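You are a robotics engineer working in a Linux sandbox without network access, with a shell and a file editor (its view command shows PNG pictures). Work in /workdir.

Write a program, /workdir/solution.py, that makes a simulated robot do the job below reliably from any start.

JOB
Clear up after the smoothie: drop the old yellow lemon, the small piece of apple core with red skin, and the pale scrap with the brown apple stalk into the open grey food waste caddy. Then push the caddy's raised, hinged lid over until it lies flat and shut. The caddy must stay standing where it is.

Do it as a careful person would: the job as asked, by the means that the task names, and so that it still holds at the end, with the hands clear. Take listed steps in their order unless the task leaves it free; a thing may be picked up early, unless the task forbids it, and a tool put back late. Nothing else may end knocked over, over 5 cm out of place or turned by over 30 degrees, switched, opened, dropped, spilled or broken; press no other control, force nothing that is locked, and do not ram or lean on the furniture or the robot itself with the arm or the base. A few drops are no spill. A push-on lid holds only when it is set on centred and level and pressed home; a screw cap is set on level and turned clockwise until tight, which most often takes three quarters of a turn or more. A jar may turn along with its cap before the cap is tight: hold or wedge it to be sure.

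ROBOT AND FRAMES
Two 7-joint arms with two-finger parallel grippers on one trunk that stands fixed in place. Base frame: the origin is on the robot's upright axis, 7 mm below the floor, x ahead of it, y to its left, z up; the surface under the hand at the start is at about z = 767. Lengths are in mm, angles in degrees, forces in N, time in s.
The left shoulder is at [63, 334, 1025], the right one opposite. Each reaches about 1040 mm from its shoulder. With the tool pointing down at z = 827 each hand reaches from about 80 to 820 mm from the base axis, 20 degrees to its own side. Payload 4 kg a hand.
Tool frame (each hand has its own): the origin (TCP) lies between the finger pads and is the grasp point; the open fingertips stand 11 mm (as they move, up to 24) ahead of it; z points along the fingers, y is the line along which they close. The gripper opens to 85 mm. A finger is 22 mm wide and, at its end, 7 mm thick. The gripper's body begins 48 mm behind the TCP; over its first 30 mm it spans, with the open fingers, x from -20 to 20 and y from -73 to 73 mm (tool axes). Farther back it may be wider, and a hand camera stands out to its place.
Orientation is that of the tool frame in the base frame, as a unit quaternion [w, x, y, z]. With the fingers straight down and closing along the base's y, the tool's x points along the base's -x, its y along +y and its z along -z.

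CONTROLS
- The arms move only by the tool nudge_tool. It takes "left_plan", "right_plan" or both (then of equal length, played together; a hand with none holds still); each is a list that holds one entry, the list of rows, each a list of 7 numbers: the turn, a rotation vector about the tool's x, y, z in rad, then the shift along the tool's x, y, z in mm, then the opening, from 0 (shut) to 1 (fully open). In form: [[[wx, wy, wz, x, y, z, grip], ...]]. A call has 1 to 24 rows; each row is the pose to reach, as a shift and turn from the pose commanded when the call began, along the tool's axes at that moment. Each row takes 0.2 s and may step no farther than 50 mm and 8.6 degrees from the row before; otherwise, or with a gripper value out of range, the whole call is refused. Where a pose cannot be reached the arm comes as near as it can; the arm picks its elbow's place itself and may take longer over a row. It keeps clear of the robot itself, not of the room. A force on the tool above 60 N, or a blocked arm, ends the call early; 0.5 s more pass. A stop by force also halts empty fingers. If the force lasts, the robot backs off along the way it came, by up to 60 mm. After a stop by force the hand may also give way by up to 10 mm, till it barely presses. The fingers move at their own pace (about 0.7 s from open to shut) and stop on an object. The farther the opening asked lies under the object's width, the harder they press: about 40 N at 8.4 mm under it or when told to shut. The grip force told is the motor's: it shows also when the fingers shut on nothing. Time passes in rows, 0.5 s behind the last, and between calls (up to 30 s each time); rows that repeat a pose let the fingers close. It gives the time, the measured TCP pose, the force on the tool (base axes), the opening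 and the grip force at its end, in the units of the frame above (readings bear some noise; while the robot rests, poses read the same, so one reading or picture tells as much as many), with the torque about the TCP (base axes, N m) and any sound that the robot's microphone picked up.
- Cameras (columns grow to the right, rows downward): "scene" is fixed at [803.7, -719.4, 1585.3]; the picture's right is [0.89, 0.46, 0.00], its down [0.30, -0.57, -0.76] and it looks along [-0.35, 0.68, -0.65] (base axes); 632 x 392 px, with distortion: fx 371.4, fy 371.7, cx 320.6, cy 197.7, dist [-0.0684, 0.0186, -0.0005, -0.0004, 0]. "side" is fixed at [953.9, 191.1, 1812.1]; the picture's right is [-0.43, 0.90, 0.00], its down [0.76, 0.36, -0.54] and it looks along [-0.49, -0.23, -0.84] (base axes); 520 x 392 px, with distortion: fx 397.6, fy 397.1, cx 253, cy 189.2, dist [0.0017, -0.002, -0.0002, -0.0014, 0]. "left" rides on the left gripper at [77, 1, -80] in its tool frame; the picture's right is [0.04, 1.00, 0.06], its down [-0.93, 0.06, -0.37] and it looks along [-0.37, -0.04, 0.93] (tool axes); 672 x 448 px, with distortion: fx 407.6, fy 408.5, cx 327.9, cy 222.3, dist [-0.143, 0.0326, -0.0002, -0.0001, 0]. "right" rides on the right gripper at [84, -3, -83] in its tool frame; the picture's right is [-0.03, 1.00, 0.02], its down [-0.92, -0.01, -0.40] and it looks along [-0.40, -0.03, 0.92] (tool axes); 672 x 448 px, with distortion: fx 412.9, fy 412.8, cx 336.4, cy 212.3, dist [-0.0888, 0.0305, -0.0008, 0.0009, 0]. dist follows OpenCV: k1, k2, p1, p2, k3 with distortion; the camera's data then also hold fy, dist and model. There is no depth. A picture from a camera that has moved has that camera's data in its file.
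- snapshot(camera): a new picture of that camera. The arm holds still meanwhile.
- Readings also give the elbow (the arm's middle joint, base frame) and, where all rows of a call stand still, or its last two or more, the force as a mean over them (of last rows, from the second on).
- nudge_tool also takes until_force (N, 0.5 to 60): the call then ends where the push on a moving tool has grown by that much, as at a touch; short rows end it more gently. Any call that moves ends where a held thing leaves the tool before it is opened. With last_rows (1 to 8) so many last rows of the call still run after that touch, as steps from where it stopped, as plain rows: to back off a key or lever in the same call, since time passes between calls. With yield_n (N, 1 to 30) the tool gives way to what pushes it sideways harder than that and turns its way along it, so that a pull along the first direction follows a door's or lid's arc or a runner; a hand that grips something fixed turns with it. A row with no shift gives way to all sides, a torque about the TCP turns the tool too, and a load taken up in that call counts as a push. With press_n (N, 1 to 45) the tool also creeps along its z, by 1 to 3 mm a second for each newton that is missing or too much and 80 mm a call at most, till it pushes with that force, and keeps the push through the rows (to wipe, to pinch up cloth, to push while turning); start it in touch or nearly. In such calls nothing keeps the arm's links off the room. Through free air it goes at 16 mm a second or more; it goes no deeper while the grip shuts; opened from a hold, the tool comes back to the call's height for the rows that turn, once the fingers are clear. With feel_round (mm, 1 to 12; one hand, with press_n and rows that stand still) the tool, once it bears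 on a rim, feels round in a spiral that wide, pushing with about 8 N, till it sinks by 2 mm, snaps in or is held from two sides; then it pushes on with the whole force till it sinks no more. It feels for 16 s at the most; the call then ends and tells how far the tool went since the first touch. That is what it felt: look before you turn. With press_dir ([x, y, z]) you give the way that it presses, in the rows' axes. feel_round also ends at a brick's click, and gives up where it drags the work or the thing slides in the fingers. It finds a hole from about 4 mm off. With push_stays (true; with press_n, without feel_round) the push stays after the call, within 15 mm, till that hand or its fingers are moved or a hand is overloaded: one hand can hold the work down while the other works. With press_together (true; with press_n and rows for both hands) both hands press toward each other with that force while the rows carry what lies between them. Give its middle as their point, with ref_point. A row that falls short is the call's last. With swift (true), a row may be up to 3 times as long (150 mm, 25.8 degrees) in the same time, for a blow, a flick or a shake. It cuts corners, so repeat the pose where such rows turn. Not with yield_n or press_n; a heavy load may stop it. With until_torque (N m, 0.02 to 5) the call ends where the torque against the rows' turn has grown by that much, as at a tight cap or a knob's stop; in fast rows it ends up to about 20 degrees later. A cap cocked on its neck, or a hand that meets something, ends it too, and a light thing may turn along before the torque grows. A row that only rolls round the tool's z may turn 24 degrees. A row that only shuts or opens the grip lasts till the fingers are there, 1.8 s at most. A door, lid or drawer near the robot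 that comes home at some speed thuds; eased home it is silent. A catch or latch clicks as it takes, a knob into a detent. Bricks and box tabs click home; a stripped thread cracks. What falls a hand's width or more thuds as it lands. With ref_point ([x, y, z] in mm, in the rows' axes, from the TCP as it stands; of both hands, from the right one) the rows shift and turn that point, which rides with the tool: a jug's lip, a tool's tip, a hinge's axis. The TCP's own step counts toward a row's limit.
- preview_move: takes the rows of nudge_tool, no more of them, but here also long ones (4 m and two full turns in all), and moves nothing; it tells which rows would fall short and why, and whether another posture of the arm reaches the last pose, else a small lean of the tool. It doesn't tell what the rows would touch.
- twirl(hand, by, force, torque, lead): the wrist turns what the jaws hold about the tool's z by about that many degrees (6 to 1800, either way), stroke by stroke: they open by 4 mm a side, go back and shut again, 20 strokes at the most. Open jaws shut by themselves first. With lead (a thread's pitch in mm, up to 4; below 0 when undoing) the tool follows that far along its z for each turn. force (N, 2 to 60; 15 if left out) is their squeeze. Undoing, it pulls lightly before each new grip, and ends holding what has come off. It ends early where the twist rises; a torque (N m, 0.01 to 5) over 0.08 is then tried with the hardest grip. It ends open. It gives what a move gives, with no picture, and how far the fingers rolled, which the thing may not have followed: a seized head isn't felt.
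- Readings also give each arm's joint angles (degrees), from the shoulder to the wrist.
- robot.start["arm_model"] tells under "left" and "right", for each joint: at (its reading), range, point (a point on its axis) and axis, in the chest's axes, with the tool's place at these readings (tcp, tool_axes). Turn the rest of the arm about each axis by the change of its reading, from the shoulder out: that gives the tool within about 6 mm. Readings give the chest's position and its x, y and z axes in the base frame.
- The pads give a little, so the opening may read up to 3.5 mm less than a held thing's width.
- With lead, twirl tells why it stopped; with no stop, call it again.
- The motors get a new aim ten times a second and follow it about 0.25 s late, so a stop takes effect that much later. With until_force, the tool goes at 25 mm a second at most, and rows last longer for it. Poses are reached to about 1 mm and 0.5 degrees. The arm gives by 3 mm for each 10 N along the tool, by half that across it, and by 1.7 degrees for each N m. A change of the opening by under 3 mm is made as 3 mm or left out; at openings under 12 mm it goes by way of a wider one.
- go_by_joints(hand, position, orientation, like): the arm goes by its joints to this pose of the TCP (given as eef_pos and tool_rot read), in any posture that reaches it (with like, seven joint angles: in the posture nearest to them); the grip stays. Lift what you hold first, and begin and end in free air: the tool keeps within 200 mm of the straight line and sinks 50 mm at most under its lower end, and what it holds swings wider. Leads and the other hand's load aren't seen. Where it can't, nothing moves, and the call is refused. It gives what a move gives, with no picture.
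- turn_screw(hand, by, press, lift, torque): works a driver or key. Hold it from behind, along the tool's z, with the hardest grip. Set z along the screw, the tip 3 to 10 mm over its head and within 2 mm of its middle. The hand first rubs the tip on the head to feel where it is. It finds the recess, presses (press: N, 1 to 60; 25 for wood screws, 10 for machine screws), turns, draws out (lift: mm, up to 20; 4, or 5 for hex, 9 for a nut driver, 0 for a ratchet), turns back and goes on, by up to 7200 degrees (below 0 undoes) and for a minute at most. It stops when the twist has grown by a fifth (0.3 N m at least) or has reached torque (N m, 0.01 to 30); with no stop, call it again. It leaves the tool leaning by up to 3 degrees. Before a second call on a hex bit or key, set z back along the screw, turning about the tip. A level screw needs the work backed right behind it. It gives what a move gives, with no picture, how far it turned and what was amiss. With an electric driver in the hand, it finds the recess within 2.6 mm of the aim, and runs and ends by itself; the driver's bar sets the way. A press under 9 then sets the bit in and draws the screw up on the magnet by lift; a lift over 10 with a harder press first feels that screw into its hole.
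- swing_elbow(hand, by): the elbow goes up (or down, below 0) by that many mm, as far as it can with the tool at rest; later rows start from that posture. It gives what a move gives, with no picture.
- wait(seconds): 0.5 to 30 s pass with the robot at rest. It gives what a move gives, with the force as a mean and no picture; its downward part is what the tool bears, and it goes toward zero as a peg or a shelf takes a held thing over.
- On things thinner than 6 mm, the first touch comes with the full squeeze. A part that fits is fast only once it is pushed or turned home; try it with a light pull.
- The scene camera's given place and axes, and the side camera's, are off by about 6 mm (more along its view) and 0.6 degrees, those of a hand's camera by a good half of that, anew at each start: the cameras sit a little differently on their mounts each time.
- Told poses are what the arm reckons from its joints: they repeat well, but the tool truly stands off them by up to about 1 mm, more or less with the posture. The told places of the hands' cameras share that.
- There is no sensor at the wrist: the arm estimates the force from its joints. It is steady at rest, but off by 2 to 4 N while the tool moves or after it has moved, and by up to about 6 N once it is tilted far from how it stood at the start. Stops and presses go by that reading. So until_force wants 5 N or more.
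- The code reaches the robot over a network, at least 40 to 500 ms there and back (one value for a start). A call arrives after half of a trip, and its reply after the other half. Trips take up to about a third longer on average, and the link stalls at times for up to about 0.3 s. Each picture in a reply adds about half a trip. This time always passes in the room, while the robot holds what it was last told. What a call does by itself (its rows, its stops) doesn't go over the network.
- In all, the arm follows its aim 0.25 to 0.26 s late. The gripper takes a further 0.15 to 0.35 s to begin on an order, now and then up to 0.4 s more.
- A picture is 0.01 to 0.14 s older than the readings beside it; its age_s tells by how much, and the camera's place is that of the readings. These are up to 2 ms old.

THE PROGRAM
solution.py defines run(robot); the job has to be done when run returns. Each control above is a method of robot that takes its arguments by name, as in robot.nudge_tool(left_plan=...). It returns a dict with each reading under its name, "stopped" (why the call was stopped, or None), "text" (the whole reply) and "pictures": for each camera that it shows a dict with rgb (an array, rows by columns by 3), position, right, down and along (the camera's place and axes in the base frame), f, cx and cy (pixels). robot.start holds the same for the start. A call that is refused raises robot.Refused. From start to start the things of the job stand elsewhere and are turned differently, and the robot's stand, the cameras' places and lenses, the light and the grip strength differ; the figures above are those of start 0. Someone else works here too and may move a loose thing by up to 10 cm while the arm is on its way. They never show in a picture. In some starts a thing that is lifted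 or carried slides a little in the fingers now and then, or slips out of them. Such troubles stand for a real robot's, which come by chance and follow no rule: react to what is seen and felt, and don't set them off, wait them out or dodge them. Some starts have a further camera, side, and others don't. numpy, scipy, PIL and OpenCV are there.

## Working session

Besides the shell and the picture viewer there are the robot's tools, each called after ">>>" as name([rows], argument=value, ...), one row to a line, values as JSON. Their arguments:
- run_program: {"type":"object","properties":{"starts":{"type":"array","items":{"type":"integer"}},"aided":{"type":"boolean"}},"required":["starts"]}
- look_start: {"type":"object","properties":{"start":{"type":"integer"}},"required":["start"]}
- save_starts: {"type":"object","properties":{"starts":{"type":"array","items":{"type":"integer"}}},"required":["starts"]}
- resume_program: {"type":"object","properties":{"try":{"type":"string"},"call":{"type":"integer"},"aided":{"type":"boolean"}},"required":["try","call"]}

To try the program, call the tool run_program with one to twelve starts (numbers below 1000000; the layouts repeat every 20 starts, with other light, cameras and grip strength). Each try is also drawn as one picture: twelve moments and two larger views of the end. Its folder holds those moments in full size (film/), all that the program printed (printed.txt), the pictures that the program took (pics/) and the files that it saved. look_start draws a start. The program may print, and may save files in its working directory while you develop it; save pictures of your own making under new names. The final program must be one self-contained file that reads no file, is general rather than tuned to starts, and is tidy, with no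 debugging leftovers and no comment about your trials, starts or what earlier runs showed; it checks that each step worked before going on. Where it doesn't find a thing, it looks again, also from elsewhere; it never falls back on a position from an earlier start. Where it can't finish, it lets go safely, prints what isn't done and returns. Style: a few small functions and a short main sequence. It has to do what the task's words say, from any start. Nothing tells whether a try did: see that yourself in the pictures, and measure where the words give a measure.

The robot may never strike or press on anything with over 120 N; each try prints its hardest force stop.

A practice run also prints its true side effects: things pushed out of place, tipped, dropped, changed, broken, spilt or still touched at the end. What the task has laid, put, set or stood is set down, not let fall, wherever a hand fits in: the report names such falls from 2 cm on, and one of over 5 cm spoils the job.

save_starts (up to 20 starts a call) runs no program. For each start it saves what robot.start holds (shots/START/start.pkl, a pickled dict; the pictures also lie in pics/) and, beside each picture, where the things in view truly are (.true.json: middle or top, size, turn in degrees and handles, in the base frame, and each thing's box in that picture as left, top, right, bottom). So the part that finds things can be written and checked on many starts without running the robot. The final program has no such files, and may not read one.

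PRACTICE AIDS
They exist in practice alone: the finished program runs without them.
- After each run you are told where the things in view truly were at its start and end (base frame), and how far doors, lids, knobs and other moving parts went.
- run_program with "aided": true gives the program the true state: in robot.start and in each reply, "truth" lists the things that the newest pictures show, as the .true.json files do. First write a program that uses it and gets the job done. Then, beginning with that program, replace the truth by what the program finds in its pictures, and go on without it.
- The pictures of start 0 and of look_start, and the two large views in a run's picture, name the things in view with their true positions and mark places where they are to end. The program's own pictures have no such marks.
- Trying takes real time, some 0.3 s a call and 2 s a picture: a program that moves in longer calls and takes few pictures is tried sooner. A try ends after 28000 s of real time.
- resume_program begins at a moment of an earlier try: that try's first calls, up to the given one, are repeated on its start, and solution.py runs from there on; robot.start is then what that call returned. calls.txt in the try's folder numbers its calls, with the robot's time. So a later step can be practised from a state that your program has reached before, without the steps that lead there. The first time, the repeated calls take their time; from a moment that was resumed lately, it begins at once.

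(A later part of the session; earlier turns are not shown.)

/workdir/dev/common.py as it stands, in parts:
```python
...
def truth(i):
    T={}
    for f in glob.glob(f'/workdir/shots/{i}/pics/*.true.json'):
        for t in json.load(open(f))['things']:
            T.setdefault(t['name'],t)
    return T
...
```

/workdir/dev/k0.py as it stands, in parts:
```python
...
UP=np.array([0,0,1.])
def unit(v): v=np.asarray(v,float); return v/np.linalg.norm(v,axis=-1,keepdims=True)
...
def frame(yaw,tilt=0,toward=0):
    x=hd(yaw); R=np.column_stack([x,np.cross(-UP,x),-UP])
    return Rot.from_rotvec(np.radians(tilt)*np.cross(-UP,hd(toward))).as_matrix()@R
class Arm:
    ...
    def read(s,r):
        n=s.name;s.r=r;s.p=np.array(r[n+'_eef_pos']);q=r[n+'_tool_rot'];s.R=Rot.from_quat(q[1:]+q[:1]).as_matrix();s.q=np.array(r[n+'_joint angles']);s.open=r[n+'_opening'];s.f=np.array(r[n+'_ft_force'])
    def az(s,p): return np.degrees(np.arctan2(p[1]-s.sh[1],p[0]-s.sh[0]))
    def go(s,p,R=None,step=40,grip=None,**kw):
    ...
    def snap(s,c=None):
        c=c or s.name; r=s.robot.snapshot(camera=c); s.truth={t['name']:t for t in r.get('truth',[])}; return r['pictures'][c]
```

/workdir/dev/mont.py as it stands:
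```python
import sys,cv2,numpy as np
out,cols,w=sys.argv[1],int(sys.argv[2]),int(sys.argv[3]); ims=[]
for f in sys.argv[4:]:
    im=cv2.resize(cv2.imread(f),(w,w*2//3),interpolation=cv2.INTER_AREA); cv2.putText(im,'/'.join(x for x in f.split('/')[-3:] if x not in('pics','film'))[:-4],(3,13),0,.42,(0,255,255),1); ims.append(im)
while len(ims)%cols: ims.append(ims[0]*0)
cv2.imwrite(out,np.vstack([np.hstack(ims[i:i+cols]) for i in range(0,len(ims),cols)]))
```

```bash
cd /workdir/dev; cat > k2.py <<'E'
UPPER,FORE,HAND=420.8,314.4,309.5
SIGNS={'left':np.array([-1,1,1,1,1,1,1]),'right':np.array([1,1,-1,1,-1,1,-1])}
def rot(ax,a):
    a=np.asarray(a,float); return Rot.from_rotvec(a.reshape(-1,1)*np.eye(3)[ax]).as_matrix().reshape(a.shape+(3,3))
def ik(sh,p,R,j3=0.):
    w=p-HAND*R[...,2]-sh; d=np.linalg.norm(w,axis=-1)
    q4=np.arccos(np.clip((d*d-UPPER**2-FORE**2)/(2*UPPER*FORE),-1,1)); q3=q4*0+j3
    a,b,c=FORE*np.sin(q4)*np.cos(q3),FORE*np.sin(q4)*np.sin(q3),UPPER+FORE*np.cos(q4)
    r=np.sqrt(np.maximum(w[...,0]**2+w[...,1]**2-b*b,1))
    q1=np.arctan2(w[...,1],w[...,0])-np.arctan2(b,r); q2=np.arctan2(r,w[...,2])-np.arctan2(a,c)
    M=np.swapaxes(rot(2,q1)@rot(1,q2)@rot(2,q3)@rot(1,q4),-1,-2)@R*[-1,-1,1]
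    return np.stack([q1,q2,q3,q4,np.arctan2(M[...,1,2],M[...,0,2]),np.arccos(M[...,2,2]),np.arctan2(M[...,2,1],-M[...,2,0])],-1)
def jump(s,p,R,j3=0):
    p=np.array(p,float); q=np.degrees(ik(np.array([60,np.sign(s.sh[1])*330,1025.]),p,R,np.radians(j3)))*SIGNS[s.name]
    x=Rot.from_matrix(R).as_quat(); t=time.time()
    try: r=s.robot.go_by_joints(hand=s.name,position=p.tolist(),orientation=[float(v) for v in x[[3,0,1,2]]],like=q.tolist())
    except s.robot.Refused as e: print('refused',q.round(),e); return
    s.read(r); print(r['clock'],'J',s.name,round(time.time()-t,1),'err',(s.p-p).round(1),q.round(),(s.q-q).round(1),r['stopped'],s.open)
Arm.jump=jump
E
cat k0.py k2.py - > ../solution.py <<'E'
def run(robot):
    np.set_printoptions(suppress=True,linewidth=200)
    T={t['name']:t for t in robot.start['truth']}
    L,R=Arm(robot,'left'),Arm(robot,'right')
    L.jump([500,300,1280],frame(0,35,0)); L.snap()
    R.jump([480,-300,1280],frame(0,35,0)); R.snap()
    R.jump([380,-450,1280],frame(0,45,0)); R.snap()
    R.jump([300,-700,1280],frame(-50,35,-50))
    k=np.array(T['caddy']['top'])
    for n in ['apple core scrap','apple stalk scrap']:
        c=np.array(T[n]['centre']); a=L.az(c); F=frame(a,30,a)
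        L.jump(c+[0,0,330],F); L.snap()
        L.jump(c-130*F[:,2],F); L.snap()
        L.go(c-60*F[:,2],F,grip=.6); L.snap()
        L.go(c-10*F[:,2],F,5,until_force=6); L.snap()
        L.go(L.p+[0,0,3.5]); L.go(L.p,grip=0); L.snap()
        L.go(c+[0,0,250],F); L.snap()
        F=frame(-60,15,-80)
        L.jump(k+[-15,0,290],F)
        L.go(k+[-15,0,180],F,15); L.go(L.p,grip=.6); L.snap();L.go(k+[-15,0,290],F)
    L.jump([400,300,1200],frame(0,20,0))
    lid=T['food waste caddy lid']; piv=np.array(lid['pivot']); back=unit((piv-k)*[1,1,0])
    F=frame(-12,10,0)
    def P(a,off=22): a=np.radians(a); return piv+165*(-back*np.cos(a)+UP*np.sin(a))+off*(back*np.sin(a)+UP*np.cos(a))
    R.jump(P(92)+[0,0,130],frame(-12,25,0));R.go(R.p,grip=0);R.go(P(92),F)
    for a in [85,80,75,70,60,50,40,30,20,10]:
        R.go(P(a,22+(85-a)/85*10),F,8); R.snap('scene'); print('lid',R.truth.get('food waste caddy lid',{}).get('now'))
    R.go(P(0,15),F,5,until_force=8); R.snap()
    R.go(P(0,250),F,grip=1); R.snap()
E
```

```text
(no output)
```

>>> run_program(starts=[0], aided=true)

```text
start 0: the program ran to its end; ended at 98 s after 71 calls; force stops 0; side effects: none; picture: runs/005_start0/film.png
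truly, at the start (base frame, mm): apple core scrap middle [795.0, 35.0, 780.0], turned -29.0 degrees; caddy top [477.0, -249.0, 771.0], turned -102.0 degrees; apple stalk scrap middle [684.0, 103.0, 778.0], turned 100.0 degrees; lemon middle [461.0, 208.0, 794.0], turned -98.0 degrees; food waste caddy lid middle [567.0, -268.0, 1051.0], turned to 85.0 degrees (shut 0.0, open 108.0); food waste caddy handle middle [568.0, -269.0, 919.0], turned to -94.0 degrees (shut -94.0, open 94.0); apple piece middle [548.0, 299.0, 933.0], turned 131.0 degrees; apple piece middle [540.0, 320.0, 937.0], turned -85.0 degrees; food waste caddy middle [477.0, -249.0, 860.0], turned -102.0 degrees
truly, at the end (base frame, mm): apple core scrap middle [458.0, -261.0, 974.0], turned -47.0 degrees; apple stalk scrap middle [458.0, -258.0, 977.0], turned 37.0 degrees; lemon middle [461.0, 208.0, 794.0], turned -98.0 degrees; food waste caddy lid middle [489.0, -255.0, 961.0], turned to -0.0 degrees (shut 0.0, open 108.0); apple piece middle [540.0, 320.0, 937.0], turned -85.0 degrees; apple piece middle [548.0, 299.0, 933.0], turned 131.0 degrees; apple piece middle [563.0, 347.0, 940.0], turned -90.0 degrees; apple piece middle [539.0, 335.0, 915.0], turned -87.0 degrees; raspberry middle [554.0, 318.0, 919.0], turned 42.0 degrees; raspberry middle [562.0, 332.0, 924.0], turned 57.0 degrees; food waste caddy handle middle [565.0, -310.0, 919.0], turned to -94.0 degrees (shut -94.0, open 94.0); tall blender cup middle [562.0, 323.0, 887.0], turned 169.0 degrees; food waste caddy middle [490.0, -255.0, 860.0], turned -126.0 degrees
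truly, parts that move: food waste caddy lid turns from 0 (shut) to 108 (open) degrees: 85 at the start, -0 to 85 on the way, -0 at the end; food waste caddy handle turns from -94 (shut) to 94 (open) degrees: -94 at the start, -94 to -94 on the way, -94 at the end; steel tall-cup rotor turns from 0 (shut) to 360 (open) degrees: -0 at the start, -0 to -0 on the way, -0 at the end
.] [-0.7  0.3 -0.9 -0.4  0.4  0.3 -0.1] None 85.1
79.0 right [ 596. -275. 1249.] err [-0.2 -0.3  0.3] q [  7.  15.  -1.  56.   4.  84. -20.] f [-0.8 -0.6 -0.7] o 0.0 31.4 None ['stops so far: 2']
80.4 right [ 596. -275. 1119.] err [0.3 0.8 0.6] q [  6.  24.  -1.  63.   1.  83. -19.] f [0.6 0.2 0.5] o 0.0 31.7 None ['stops so far: 2']
81.6 right [ 576. -271. 1121.] err [-0.2 -0.6  0.1] q [  6.  21.  -1.  67.   2.  82. -19.] f [ 1.4  0.1 -1.2] o 0.0 31.3 None ['stops so far: 2']
lid -0.0
82.7 right [ 563. -268. 1121.] err [-0.2  0.1 -0.2] q [  7.  20.  -1.  70.   2.  81. -20.] f [ 0.  -0.2 -0.2] o 0.0 31.3 None ['stops so far: 2']
lid -0.0
83.8 right [ 549. -265. 1120.] err [-0.5  0.5 -0.2] q [  8.  17.  -2.  73.   2.  80. -21.] f [ 1.4 -0.7 -0.4] o 0.0 31.4 None ['stops so far: 2']
lid -0.0
84.9 right [ 536. -262. 1118.] err [ 0.5 -0.4  0.3] q [  8.  16.  -2.  75.   2.  79. -21.] f [ 1.5  0.2 -0.9] o 0.0 31.4 None ['stops so far: 2']
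lid -0.0
86.4 right [ 509. -256. 1110.] err [-0.1  0.5 -0.1] q [  8.  12.  -2.  82.   2.  76. -23.] f [ 1.3 -1.1 -1.8] o 0.0 31.7 None ['stops so far: 2']
lid -0.0
88.1 right [ 485. -251. 1098.] err [ 0.6 -0.1  0.1] q [ 10.   9.  -3.  87.   3.  74. -25.] f [ 0.8 -0.6  0.4] o 0.0 31.1 None ['stops so far: 2']
lid -0.0
89.6 right [ 463. -246. 1082.] err [ 0.1  0.6 -0.8] q [ 11.   7.  -4.  93.   3.  70. -27.] f [ 1.   0.7 -1.2] o 0.0 31.6 None ['stops so far: 2']
lid -0.0
91.1 right [ 443. -242. 1062.] err [-0.3 -0.1  0.1] q [ 11.   5.  -4.  99.   3.  66. -28.] f [ 0.3  0.6 -1.6] o 0.0 30.9 None ['stops so far: 2']
lid -0.0
92.6 right [ 427. -238. 1039.] err [-0.2  0.3  0.4] q [ 12.   4.  -5. 105.   4.  62. -30.] f [ 0.4 -0.4 -0.3] o 0.0 31.5 None ['stops so far: 2']
lid -0.0
94.1 right [ 415. -236. 1014.] err [ 0.3 -0.1 -0.4] q [ 12.   4.  -5. 110.   4.  57. -32.] f [ 1.2 -0.4  0.2] o 0.0 31.3 None ['stops so far: 2']
lid -0.0
96.2 right [ 408. -234.  970.] err [ 3.1 -1.1 22.4] q [ 12.   5.  -5. 113.   4.  53. -32.] f [-1.1  0.6  0.8] o 0.0 32.1 stopped in row 7 (right hand): the force on the tool changed by as much as was asked; the commanded pose now lies on the row's line, as far along as the tool got ['stops so far: 2', "stopped in row 7 (right hand): the force on the tool changed by as much as was asked; the commanded pose now lies on the row's line, as far along as the tool got"]
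98.1 right [ 408. -234. 1205.] err [ 1.  -0.7 -0.5] q [ 12.   0.  -5.  78.   3.  92. -29.] f [ 0.   0.  -0.6] o 85.1 0.0 None ['stops so far: 2']
```

```bash
cd /workdir/runs/005_start0; head -28 printed.txt | sed "s/  */ /g; s/hand out of reach, approached as far as the arm can//; s/'stops so far: .'//" | cut -c1-170 ; python3 /workdir/dev/mont.py /workdir/dev/a.png 3 540 $(ls pics/*left.png | sed -n '2p;4,5p;7p;9p;11,12p;14p;16p') $(ls pics/*right.png | sed -n '2,3p;5p')
```

```text
8.2 J left 6.0 err [ 0. 0.6 -0.3] [ 7. -5. 0. 79. 4. 72. -7.] [ 0.6 -0. 0.9 0. -0.2 -0. 0.5] None 85.1
17.1 J right 6.4 err [ 0.1 0.4 -0.4] [ 7. -8. -0. 81. 4. 72. -7.] [-0.4 0.2 0. -0.3 -0.3 0.3 0.7] None 85.1
20.9 J right 2.8 err [-0.4 0.4 0.7] [-50. -20. -0. 96. -34. 75. 50.] [ 0.4 -0. 0.6 -0. -0.1 0.2 0.3] None 85.1
23.7 J right 2.0 err [-0.5 -0.8 0.3] [-62. -5. -0. 78. -7. 72. 12.] [-0.5 -0. 0. -0.1 -0.4 0. 0.6] None 85.1
27.3 J left 2.9 err [-0.4 0. -0.4] [22. 54. 0. 16. -0. 80. 0.] [-0.2 -0.1 -0.7 0.3 0.6 -0.1 0.2] None 85.1
30.8 J left 2.4 err [-0.2 0.3 -0.2] [22. 46. 0. 75. -0. 30. 1.] [-0.9 -0. -1.4 0. 1.9 -0.1 -1. ] None 85.1
32.4 left [767. 46. 832.] err [-0.3 -0.5 -0.4] q [21. 54. -1. 68. 1. 27. -0.] f [-2. -1.1 0.8] o 51.2 0.1 None []
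35.2 left [790. 37. 789.] err [-2.3 1.4 8.9] q [21. 60. -1. 63. 1. 27. -0.] f [ 0.4 -1.3 2.4] o 51.2 0.2 stopped in row 10 (left hand): the force on the tool changed by a
36.3 left [788. 38. 801.] err [-1.3 -0.1 -2.6] q [21. 60. -1. 63. 1. 28. -0.] f [ 0. -1.7 1.5] o 51.2 0.0 None []
37.7 left [787. 38. 798.] err [ 0.8 -0.1 1.9] q [21. 60. -1. 63. 1. 27. -0.] f [-0.1 -1.4 3.1] o 23.2 39.9 None []
39.7 left [ 795. 35. 1030.] err [ 0.5 -0.1 -0.7] q [21. 50. -1. 39. 1. 61. 0.] f [-2.2 0.9 1.4] o 23.2 39.7 None []
42.0 J left 2.9 err [-0.7 0. 0.1] [52. 51. 0. 26. -7. 89. 7.] [-0.4 -0.3 -1.1 0.5 0.9 -0.3 0. ] None 23.2
44.7 left [ 462. -249. 951.] err [ 0.2 -0.6 47.9] q [52. 46. -2. 48. -5. 69. 8.] f [-1.6 0.7 3.9] o 23.2 39.7 stopped in row 8 (left hand): the arm was blocked; the comma
46.1 left [ 462. -250. 999.] err [ 0. -0.9 -2.3] q [52. 46. -2. 48. -5. 69. 8.] f [-2. -1.2 0.8] o 50.7 0.0 None []
47.2 left [ 462. -249. 1061.] err [ 0.9 -0.2 0.1] q [52. 51. -2. 25. -6. 90. 7.] f [-1.1 -1.7 -0.6] o 50.7 0.1 None []
49.8 J left 2.3 err [-0.6 0.1 -0.1] [20. 28. 0. 66. -0. 56. 1.] [ 0.4 -0.1 1. 0.1 -0.7 -0.1 0.4] None 50.7
52.8 J left 2.3 err [-0.1 0. 0. ] [ 20. 32. 0. 103. -1. 15. 2.] [-0.1 0. -0.1 0. 0.6 0. -0.6] None 50.7
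53.9 left [656. 113. 830.] err [ 0.5 0.1 -0.5] q [20. 42. -0. 99. -1. 10. 1.] f [-0.5 -1.5 1.4] o 50.7 0.1 None []
56.5 left [679. 105. 787.] err [-5. 1.2 10.8] q [19. 47. -1. 96. -0. 8. 2.] f [-1. -0.8 1.8] o 50.7 0.0 stopped in row 9 (left hand): the force on the tool changed by as 
57.4 left [674. 106. 801.] err [-0.9 0.4 -0.1] q [19. 46. -1. 96. -0. 8. 2.] f [-0.6 -1.4 -1.1] o 50.7 0.2 None []
58.9 left [673. 106. 801.] err [ 0. 0. -0.3] q [19. 46. -1. 96. -0. 8. 2.] f [-0.8 -1.2 -1.2] o 9.2 40.1 None []
61.0 left [ 684. 103. 1028.] err [0.1 0.9 0.5] q [19. 30. -0. 78. -0. 43. 1.] f [-1. -1.7 0.8] o 9.2 39.7 None []
64.2 J left 4.1 err [-0.6 -0.3 -0.3] [52. 51. 0. 26. -7. 89. 7.] [-0.7 0.1 -2.8 -0.1 2.3 -0. -0.5] None 9.2
66.9 left [ 462. -249. 951.] err [ 2.3 -1.6 51. ] q [51. 46. -2. 47. -7. 70. 10.] f [-1.5 0.1 2.9] o 9.2 40.0 stopped in row 8 (left hand): the arm was blocked (hand on s
68.5 left [ 464. -251. 1002.] err [-0.1 -0.4 -1.7] q [51. 46. -2. 48. -7. 70. 10.] f [-0.8 -1.9 1.8] o 51.2 0.1 None []
69.6 left [ 462. -249. 1061.] err [0.5 0.5 0. ] q [52. 51. -1. 25. -6. 90. 7.] f [-1.3 -1.8 0.1] o 51.2 0.1 None []
73.2 J left 3.1 err [-0.2 0.4 0.1] [ 7. -10. 0. 91. 3. 80. -7.] [ 0.4 0.1 0.7 -0.2 -0. 0.3 0.3] None 51.2
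77.2 J right 3.1 err [ 0.4 -0. -0.4] [ 8. 15. -0. 56. 3. 83. -19.] [-0.7 0.3 -0.9 -0.4 0.4 0.3 -0.1] None 85.1
```

View /workdir/dev/a.png

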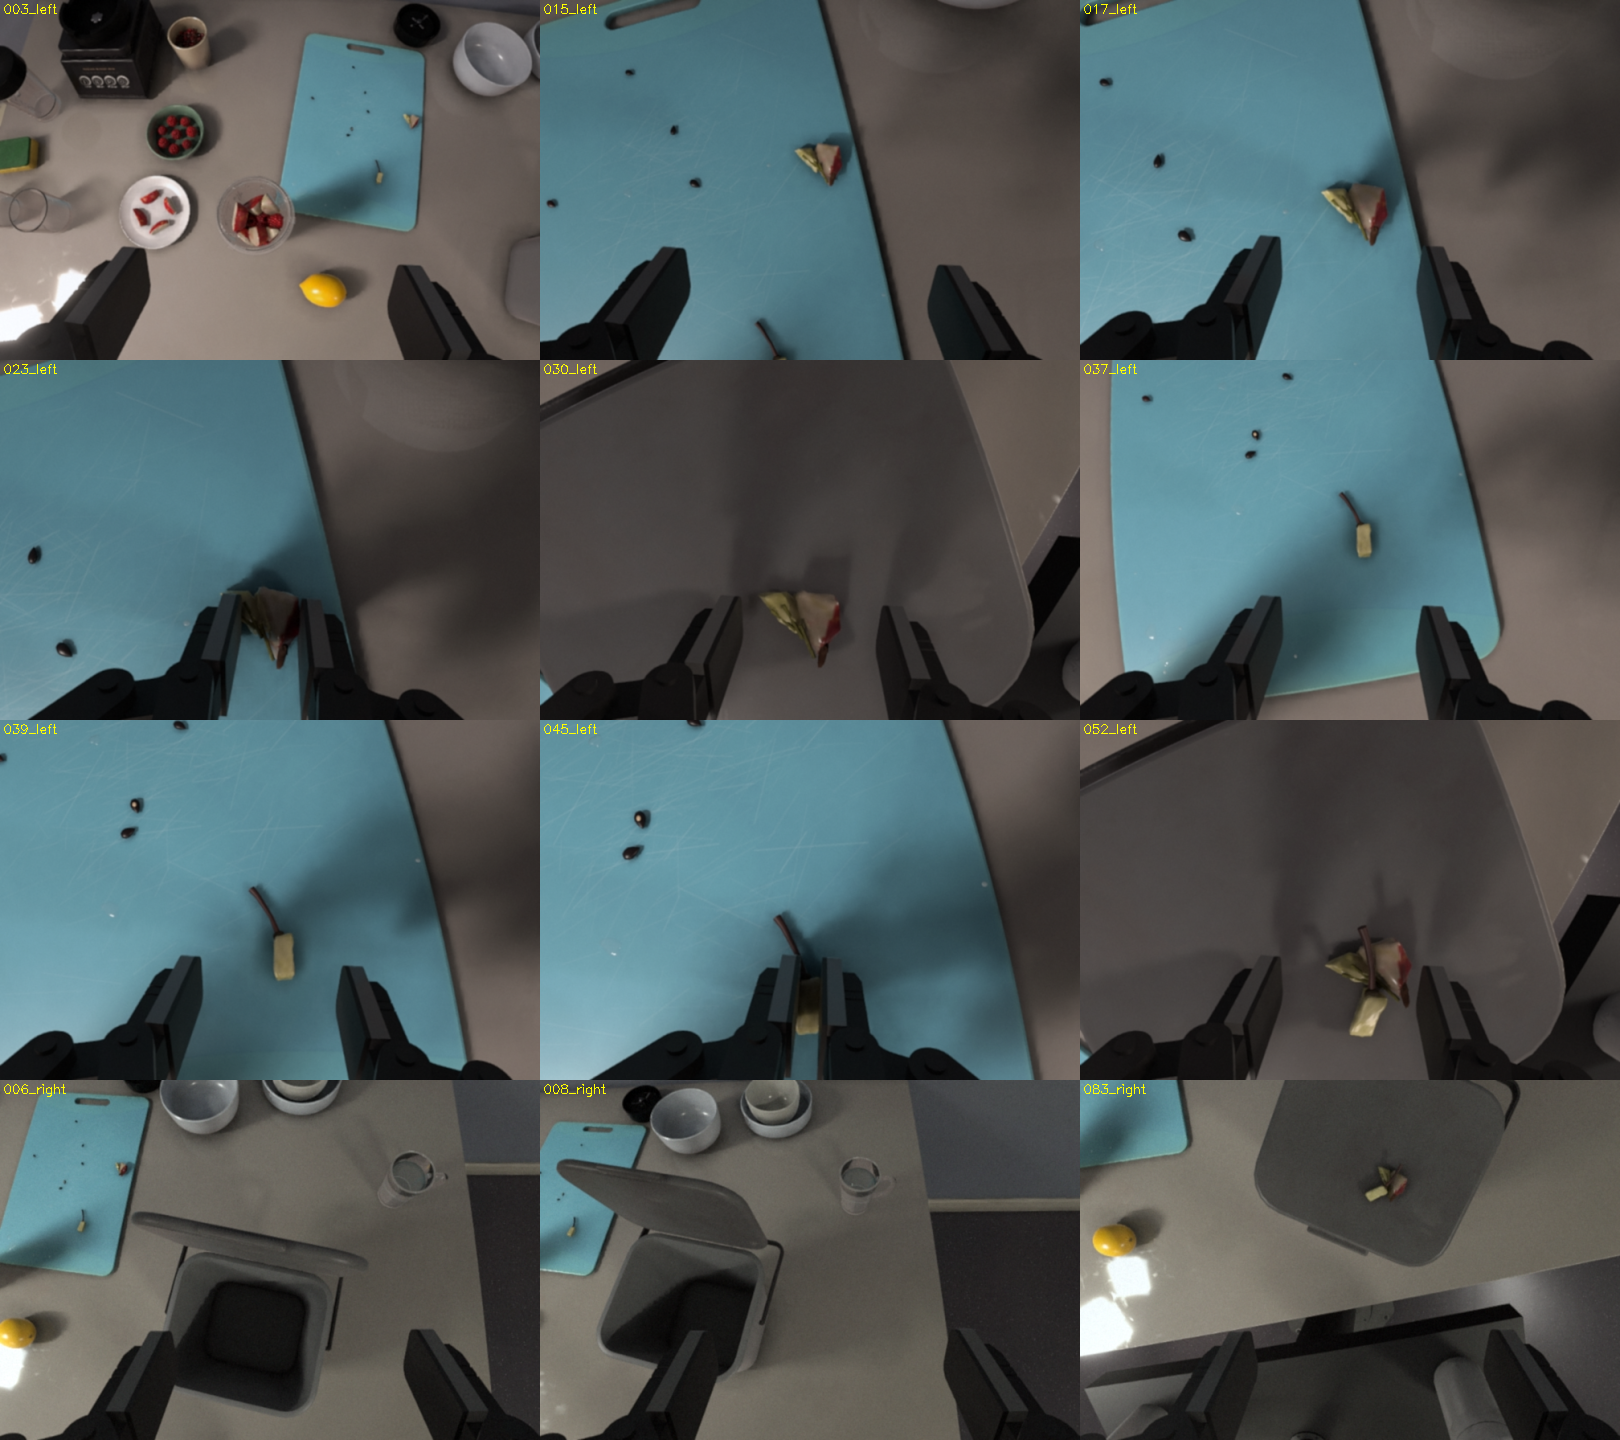

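```bash
cd /workdir/dev; grep -o "the arm was blocked[^\[]*" ../runs/005_start0/printed.txt | sort -u | cut -c1-250
cat k0.py k2.py - > ../solution.py <<'E'
def run(robot):
    np.set_printoptions(suppress=True,linewidth=200)
    T={t['name']:t for t in robot.start['truth']}
    R=Arm(robot,'right')
    R.jump([480,-300,1280],frame(0,35,0))
    k=np.array(T['caddy']['top'])
    lid=T['food waste caddy lid']; piv=np.array(lid['pivot']); back=unit((piv-k)*[1,1,0])
    F=frame(-12,10,0)
    def P(a,off=22): a=np.radians(a); return piv+165*(-back*np.cos(a)+UP*np.sin(a))+off*(back*np.sin(a)+UP*np.cos(a))
    R.jump(P(92)+[0,0,130],frame(-12,25,0));R.go(R.p,grip=0);R.go(P(92),F)
    out=[]
    for a in [88,86,84,82,80,77,74,70,65,60,50,40,30,20,10]:
        r=R.go(P(a,22+(85-a)/85*10),F,5); R.snap('scene'); out.append((a,R.truth.get('food waste caddy lid',{}).get('now'),r.get('heard'),R.f.tolist()))
        if out[-1][1]<1: break
    r=R.go(P(0,70),F,15); r=R.go(P(0,15),F,3,until_force=8); R.snap('scene'); out.append((R.p,r.get('heard'),R.truth.get('food waste caddy lid')))
    R.go(P(0,250),F,grip=1); R.snap()
    print('\n'*2500); print(out)
E
```

```text
the arm was blocked (hand on something outside); the commanded pose is now the measured one 
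the arm was blocked (hand on something outside); the commanded pose is now the measured one']
the arm was blocked; the commanded pose is now the measured one 
the arm was blocked; the commanded pose is now the measured one']
```

>>> run_program(starts=[0], aided=true)

```text
start 0: the program ran to its end; ended at 42 s after 39 calls; force stops 0; side effects: none; picture: runs/006_start0/film.png
truly, at the start (base frame, mm): apple core scrap middle [795.0, 35.0, 780.0], turned -29.0 degrees; caddy top [477.0, -249.0, 771.0], turned -102.0 degrees; apple stalk scrap middle [684.0, 103.0, 778.0], turned 100.0 degrees; lemon middle [461.0, 208.0, 794.0], turned -98.0 degrees; food waste caddy lid middle [567.0, -268.0, 1051.0], turned to 85.0 degrees (shut 0.0, open 108.0); food waste caddy handle middle [568.0, -269.0, 919.0], turned to -94.0 degrees (shut -94.0, open 94.0); apple piece middle [548.0, 299.0, 933.0], turned 131.0 degrees; apple piece middle [540.0, 320.0, 937.0], turned -85.0 degrees; food waste caddy middle [477.0, -249.0, 860.0], turned -102.0 degrees
truly, at the end (base frame, mm): apple core scrap middle [795.0, 35.0, 780.0], turned -29.0 degrees; caddy top [477.0, -249.0, 771.0], turned -102.0 degrees; apple stalk scrap middle [684.0, 103.0, 778.0], turned 100.0 degrees; lemon middle [461.0, 208.0, 794.0], turned -98.0 degrees; food waste caddy lid middle [476.0, -249.0, 965.0], turned to 2.6 degrees (shut 0.0, open 108.0); food waste caddy handle middle [568.0, -269.0, 919.0], turned to -94.0 degrees (shut -94.0, open 94.0); food waste caddy middle [477.0, -249.0, 860.0], turned -102.0 degrees; apple piece middle [548.0, 299.0, 933.0], turned 131.0 degrees; apple piece middle [540.0, 320.0, 937.0], turned -85.0 degrees
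truly, parts that move: food waste caddy lid turns from 0 (shut) to 108 (open) degrees: 85 at the start, 2.3 to 85 on the way, 2.6 at the end; food waste caddy handle turns from -94 (shut) to 94 (open) degrees: -94 at the start, -94 to -94 on the way, -94 at the end



































































































































































































































































































































































































































































































































































































































































































































































































































































































































































































































































































































































































































































































































































































































































































































































































































































































































































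[(88, 85.0, None, [0.1, -0.9, -1.4]), (86, 82.1, None, [1.3, 0.6, -1.3]), (84, 2.6, None, [0.2, -1.1, -0.7]), (82, 2.6, None, [1.0, -0.1, 0.5]), (80, 2.6, None, [1.0, -0.1, -1.5]), (77, 2.6, None, [1.3, -0.3, -0.4]), (74, 2.6, None, [0.4, -0.4, -0.3]), (70, 2.6, None, [0.0, -0.8, -1.2]), (65, 2.6, None, [0.6, 0.1, -0.2]), (60, 2.6, None, [0.3, -0.6, -0.5]), (50, 2.6, None, [-0.3, -0.9, 0.9]), (40, 2.6, None, [0.8, 0.5, -0.5]), (30, 2.6, None, [0.6, -0.3, -0.8]), (20, 2.6, None, [-1.1, 0.0, 0.5]), (10, 2.6, None, [-0.8, -1.0, 0.9]), (array([ 407.9, -233.9,  999.4]), None, {'name': 'food waste caddy lid', 'centre': [476.0, -249.0, 965.0], 'handles': [[379.0, -228.0, 967.0]], 'moves': 'turns', 'axis': [0.21, 0.98, 0.0], 'pivot': [569.0, -269.0, 955.0], 'now': 2.3, 'shut_open': [0.0, 108.0]})]
```

```bash
cd /workdir/dev; grep -n "heard" ../runs/00[456]_start0/printed.txt | cut -c1-200
cat k0.py k2.py - > ../solution.py <<'E'
def run(robot):
    global print
    print=lambda *a:None
    T={t['name']:t for t in robot.start['truth']}
    L,R=Arm(robot,'left'),Arm(robot,'right')
    V={'0'+c:p for c,p in robot.start['pictures'].items()}
    for a in (L,R):
        if a.p[2]<1215: a.go([a.p[0],a.p[1],1235])
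    def shot(a,n,c=None): V[n]=a.snap(c); T.update(a.truth)
    L.jump([420,420,1380],frame(-20,40,-20)); shot(L,'L1')
    R.jump([400,-480,1380],frame(20,40,20)); shot(R,'R1')
    R.jump([560,-180,1340],frame(0,35,0)); shot(R,'R2')
    R.jump([680,-500,1290],frame(40,45,0)); shot(R,'R3')
    R.jump([300,-720,1330],frame(0,40,-10)); shot(R,'R4')
    L.jump([620,130,1300],frame(0,38,-10)); shot(L,'L2')
    L.jump([400,0,1380],frame(-30,38,-35)); shot(L,'L3')
    L.jump([300,720,1330],frame(0,40,10)); shot(L,'L4')
    shot(L,'scene','scene'); shot(L,'side','side')
    pickle.dump((V,T),open('views.pkl','wb'))
E
```

```text
../runs/004_start0/printed.txt:22:40.1 left [ 461. -250.  950.] err [0.  0.  0.2] q [ 36.  58. -51.  47.  39.  74.  32.] f [-1.8 -1.1  1.1] o 72.0 0.0 None ['heard: thud']
../runs/005_start0/printed.txt:13:44.7 left [ 462. -249.  951.] err [ 0.2 -0.6 47.9] q [52. 46. -2. 48. -5. 69.  8.] f [-1.6  0.7  3.9] o 23.2 39.7 stopped in row 8 (left hand): the arm was blocked; t
```

>>> run_program(starts=[40,41,42,43,44,45,46,47,48,49], aided=true)

```text
start 40: the program ran to its end; ended at 41 s after 18 calls; force stops 0; side effects: none; picture: runs/007_start40/film.png
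truly, at the start (base frame, mm): apple core scrap middle [795.0, 35.0, 780.0], turned -29.0 degrees; caddy top [477.0, -249.0, 771.0], turned -102.0 degrees; apple stalk scrap middle [684.0, 104.0, 778.0], turned 100.0 degrees; lemon middle [461.0, 208.0, 794.0], turned -98.0 degrees; food waste caddy lid middle [567.0, -268.0, 1051.0], turned to 85.0 degrees (shut 0.0, open 108.0); food waste caddy handle middle [568.0, -269.0, 919.0], turned to -94.0 degrees (shut -94.0, open 94.0); food waste caddy middle [477.0, -249.0, 860.0], turned -102.0 degrees; apple piece middle [548.0, 299.0, 933.0], turned 131.0 degrees; raspberry middle [562.0, 298.0, 936.0], turned 176.0 degrees
truly, at the end (base frame, mm): apple core scrap middle [795.0, 35.0, 780.0], turned -29.0 degrees; caddy top [477.0, -249.0, 771.0], turned -102.0 degrees; apple stalk scrap middle [684.0, 104.0, 778.0], turned 100.0 degrees; lemon middle [461.0, 208.0, 794.0], turned -98.0 degrees; food waste caddy lid middle [567.0, -268.0, 1051.0], turned to 85.0 degrees (shut 0.0, open 108.0)
truly, parts that move: food waste caddy lid turns from 0 (shut) to 108 (open) degrees: 85 at the start, 85 to 85 on the way, 85 at the end; food waste caddy handle turns from -94 (shut) to 94 (open) degrees: -94 at the start, -94 to -94 on the way, -94 at the end

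start 41: the program ran to its end; ended at 39 s after 18 calls; force stops 0; side effects: none; picture: runs/007_start41/film.png
truly, at the start (base frame, mm): apple core scrap middle [688.0, 257.0, 770.0], turned -100.0 degrees; apple stalk scrap middle [732.0, 389.0, 768.0], turned -69.0 degrees; lemon middle [399.0, 321.0, 786.0], turned -13.0 degrees; food waste caddy lid middle [688.0, -287.0, 1021.0], turned to 85.0 degrees (shut 0.0, open 108.0)
truly, at the end (base frame, mm): apple core scrap middle [688.0, 257.0, 770.0], turned -100.0 degrees; apple stalk scrap middle [732.0, 389.0, 768.0], turned -69.0 degrees; lemon middle [399.0, 321.0, 786.0], turned -13.0 degrees; food waste caddy lid middle [688.0, -287.0, 1021.0], turned to 85.0 degrees (shut 0.0, open 108.0)
truly, parts that move: food waste caddy lid turns from 0 (shut) to 108 (open) degrees: 85 at the start, 85 to 85 on the way, 85 at the end; food waste caddy handle turns from -94 (shut) to 94 (open) degrees: -94 at the start, -94 to -94 on the way, -94 at the end

start 42: the program ran to its end; ended at 38 s after 18 calls; force stops 0; side effects: none; picture: runs/007_start42/film.png
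truly, at the start (base frame, mm): apple core scrap middle [728.0, 221.0, 770.0], turned -80.0 degrees; caddy top [565.0, -210.0, 760.0], turned 167.0 degrees; apple stalk scrap middle [925.0, 137.0, 767.0], turned -51.0 degrees; lemon middle [402.0, 75.0, 783.0], turned -72.0 degrees; food waste caddy lid middle [544.0, -305.0, 1055.0], turned to 85.0 degrees (shut 0.0, open 108.0); food waste caddy handle middle [544.0, -306.0, 917.0], turned to -94.0 degrees (shut -94.0, open 94.0)
truly, at the end (base frame, mm): apple core scrap middle [728.0, 221.0, 770.0], turned -80.0 degrees; apple stalk scrap middle [925.0, 137.0, 767.0], turned -51.0 degrees; lemon middle [402.0, 75.0, 783.0], turned -72.0 degrees; food waste caddy lid middle [544.0, -305.0, 1055.0], turned to 85.0 degrees (shut 0.0, open 108.0)
truly, parts that move: food waste caddy lid turns from 0 (shut) to 108 (open) degrees: 85 at the start, 85 to 85 on the way, 85 at the end; food waste caddy handle turns from -94 (shut) to 94 (open) degrees: -94 at the start, -94 to -94 on the way, -94 at the end

start 43: the program ran to its end; ended at 44 s after 18 calls; force stops 0; side effects: none; picture: runs/007_start43/film.png
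truly, at the start (base frame, mm): apple core scrap middle [660.0, 281.0, 764.0], turned 80.0 degrees; caddy top [517.0, -237.0, 755.0], turned -76.0 degrees; apple stalk scrap middle [722.0, 288.0, 762.0], turned -79.0 degrees; lemon middle [528.0, -33.0, 778.0], turned 53.0 degrees; food waste caddy lid middle [610.0, -215.0, 1043.0], turned to 85.0 degrees (shut 0.0, open 108.0); food waste caddy handle middle [611.0, -215.0, 908.0], turned to -94.0 degrees (shut -94.0, open 94.0)
truly, at the end (base frame, mm): apple core scrap middle [660.0, 281.0, 764.0], turned 80.0 degrees; apple stalk scrap middle [722.0, 288.0, 762.0], turned -79.0 degrees; lemon middle [528.0, -33.0, 778.0], turned 53.0 degrees; food waste caddy lid middle [610.0, -215.0, 1043.0], turned to 85.0 degrees (shut 0.0, open 108.0)
truly, parts that move: food waste caddy lid turns from 0 (shut) to 108 (open) degrees: 85 at the start, 85 to 85 on the way, 85 at the end; food waste caddy handle turns from -94 (shut) to 94 (open) degrees: -94 at the start, -94 to -94 on the way, -94 at the end

start 44: the program ran to its end; ended at 41 s after 18 calls; force stops 0; side effects: none; picture: runs/007_start44/film.png
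truly, at the start (base frame, mm): apple core scrap middle [698.0, 408.0, 780.0], turned 39.0 degrees; apple stalk scrap middle [612.0, 209.0, 779.0], turned 32.0 degrees; lemon middle [292.0, 309.0, 796.0], turned -109.0 degrees; food waste caddy lid middle [485.0, -123.0, 1048.0], turned to 85.0 degrees (shut 0.0, open 108.0); food waste caddy handle middle [485.0, -122.0, 918.0], turned to -94.0 degrees (shut -94.0, open 94.0)
truly, at the end (base frame, mm): apple core scrap middle [698.0, 408.0, 780.0], turned 39.0 degrees; apple stalk scrap middle [612.0, 209.0, 779.0], turned 32.0 degrees; lemon middle [292.0, 309.0, 796.0], turned -109.0 degrees; food waste caddy lid middle [485.0, -123.0, 1048.0], turned to 85.0 degrees (shut 0.0, open 108.0)
truly, parts that move: food waste caddy lid turns from 0 (shut) to 108 (open) degrees: 85 at the start, 85 to 85 on the way, 85 at the end; food waste caddy handle turns from -94 (shut) to 94 (open) degrees: -94 at the start, -94 to -94 on the way, -94 at the end

start 45: the program ran to its end; ended at 45 s after 18 calls; force stops 0; side effects: none; picture: runs/007_start45/film.png
truly, at the start (base frame, mm): apple core scrap middle [967.0, 180.0, 770.0], turned 29.0 degrees; caddy top [440.0, 4.0, 761.0], turned -95.0 degrees; apple stalk scrap middle [856.0, 275.0, 768.0], turned -75.0 degrees; lemon middle [540.0, 205.0, 787.0], turned 46.0 degrees; food waste caddy lid middle [536.0, -5.0, 1054.0], turned to 85.0 degrees (shut 0.0, open 108.0); food waste caddy handle middle [537.0, -6.0, 916.0], turned to -94.0 degrees (shut -94.0, open 94.0); food waste caddy middle [440.0, 4.0, 854.0], turned -95.0 degrees
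truly, at the end (base frame, mm): apple core scrap middle [967.0, 180.0, 770.0], turned 29.0 degrees; apple stalk scrap middle [856.0, 275.0, 768.0], turned -75.0 degrees; lemon middle [540.0, 205.0, 787.0], turned 46.0 degrees; food waste caddy lid middle [536.0, -5.0, 1054.0], turned to 85.0 degrees (shut 0.0, open 108.0)
truly, parts that move: food waste caddy lid turns from 0 (shut) to 108 (open) degrees: 85 at the start, 85 to 85 on the way, 85 at the end; food waste caddy handle turns from -94 (shut) to 94 (open) degrees: -94 at the start, -94 to -94 on the way, -94 at the end

start 46: the program ran to its end; ended at 49 s after 19 calls; force stops 0; side effects: none; picture: runs/007_start46/film.png
truly, at the start (base frame, mm): apple core scrap middle [905.0, 43.0, 765.0], turned -128.0 degrees; caddy top [626.0, -340.0, 755.0], turned -19.0 degrees; lemon middle [540.0, -145.0, 778.0], turned -132.0 degrees; food waste caddy lid middle [657.0, -248.0, 1051.0], turned to 85.0 degrees (shut 0.0, open 108.0)
truly, at the end (base frame, mm): apple core scrap middle [905.0, 43.0, 765.0], turned -128.0 degrees; caddy top [626.0, -340.0, 755.0], turned -19.0 degrees; lemon middle [540.0, -145.0, 778.0], turned -132.0 degrees; food waste caddy lid middle [657.0, -248.0, 1051.0], turned to 85.0 degrees (shut 0.0, open 108.0)
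truly, parts that move: food waste caddy lid turns from 0 (shut) to 108 (open) degrees: 85 at the start, 85 to 85 on the way, 85 at the end; food waste caddy handle turns from -94 (shut) to 94 (open) degrees: -94 at the start, -94 to -94 on the way, -94 at the end

start 47: the program ran to its end; ended at 45 s after 18 calls; force stops 0; side effects: none; picture: runs/007_start47/film.png
truly, at the start (base frame, mm): apple core scrap middle [838.0, 25.0, 773.0], turned 8.0 degrees; apple stalk scrap middle [890.0, -87.0, 771.0], turned -30.0 degrees; lemon middle [601.0, 8.0, 786.0], turned -88.0 degrees; food waste caddy lid middle [468.0, -380.0, 1034.0], turned to 85.0 degrees (shut 0.0, open 108.0); food waste caddy handle middle [467.0, -379.0, 906.0], turned to -94.0 degrees (shut -94.0, open 94.0)
truly, at the end (base frame, mm): apple core scrap middle [838.0, 25.0, 773.0], turned 8.0 degrees; caddy top [557.0, -382.0, 763.0], turned 89.0 degrees; apple stalk scrap middle [890.0, -87.0, 771.0], turned -30.0 degrees; lemon middle [601.0, 8.0, 786.0], turned -88.0 degrees; food waste caddy lid middle [468.0, -380.0, 1034.0], turned to 85.0 degrees (shut 0.0, open 108.0)
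truly, parts that move: food waste caddy lid turns from 0 (shut) to 108 (open) degrees: 85 at the start, 85 to 85 on the way, 85 at the end; food waste caddy handle turns from -94 (shut) to 94 (open) degrees: -94 at the start, -94 to -94 on the way, -94 at the end

start 48: the program ran to its end; ended at 46 s after 18 calls; force stops 0; side effects: none; picture: runs/007_start48/film.png
truly, at the start (base frame, mm): apple core scrap middle [927.0, 97.0, 778.0], turned 46.0 degrees; caddy top [557.0, -342.0, 768.0], turned 33.0 degrees; apple stalk scrap middle [921.0, -80.0, 776.0], turned -53.0 degrees; lemon middle [534.0, 122.0, 794.0], turned 146.0 degrees; food waste caddy lid middle [510.0, -270.0, 1030.0], turned to 85.0 degrees (shut 0.0, open 108.0); food waste caddy handle middle [510.0, -269.0, 907.0], turned to -94.0 degrees (shut -94.0, open 94.0)
truly, at the end (base frame, mm): apple core scrap middle [927.0, 97.0, 778.0], turned 46.0 degrees; caddy top [557.0, -342.0, 768.0], turned 33.0 degrees; apple stalk scrap middle [921.0, -80.0, 776.0], turned -53.0 degrees; lemon middle [534.0, 122.0, 794.0], turned 146.0 degrees; food waste caddy lid middle [510.0, -270.0, 1030.0], turned to 85.0 degrees (shut 0.0, open 108.0)
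truly, parts that move: food waste caddy lid turns from 0 (shut) to 108 (open) degrees: 85 at the start, 85 to 85 on the way, 85 at the end; food waste caddy handle turns from -94 (shut) to 94 (open) degrees: -94 at the start, -94 to -94 on the way, -94 at the end

start 49: the program ran to its end; ended at 45 s after 18 calls; force stops 0; side effects: none; picture: runs/007_start49/film.png
truly, at the start (base frame, mm): apple core scrap middle [813.0, 251.0, 766.0], turned -20.0 degrees; caddy top [606.0, -217.0, 757.0], turned 113.0 degrees; apple stalk scrap middle [835.0, 95.0, 765.0], turned -59.0 degrees; lemon middle [421.0, 115.0, 780.0], turned 169.0 degrees; food waste caddy lid middle [522.0, -252.0, 1032.0], turned to 85.0 degrees (shut 0.0, open 108.0); food waste caddy handle middle [521.0, -253.0, 903.0], turned to -94.0 degrees (shut -94.0, open 94.0)
truly, at the end (base frame, mm): apple core scrap middle [813.0, 251.0, 766.0], turned -20.0 degrees; caddy top [606.0, -217.0, 757.0], turned 113.0 degrees; apple stalk scrap middle [835.0, 95.0, 765.0], turned -59.0 degrees; lemon middle [421.0, 115.0, 780.0], turned 169.0 degrees; food waste caddy lid middle [522.0, -252.0, 1032.0], turned to 85.0 degrees (shut 0.0, open 108.0)
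truly, parts that move: food waste caddy lid turns from 0 (shut) to 108 (open) degrees: 85 at the start, 85 to 85 on the way, 85 at the end; food waste caddy handle turns from -94 (shut) to 94 (open) degrees: -94 at the start, -94 to -94 on the way, -94 at the end
```

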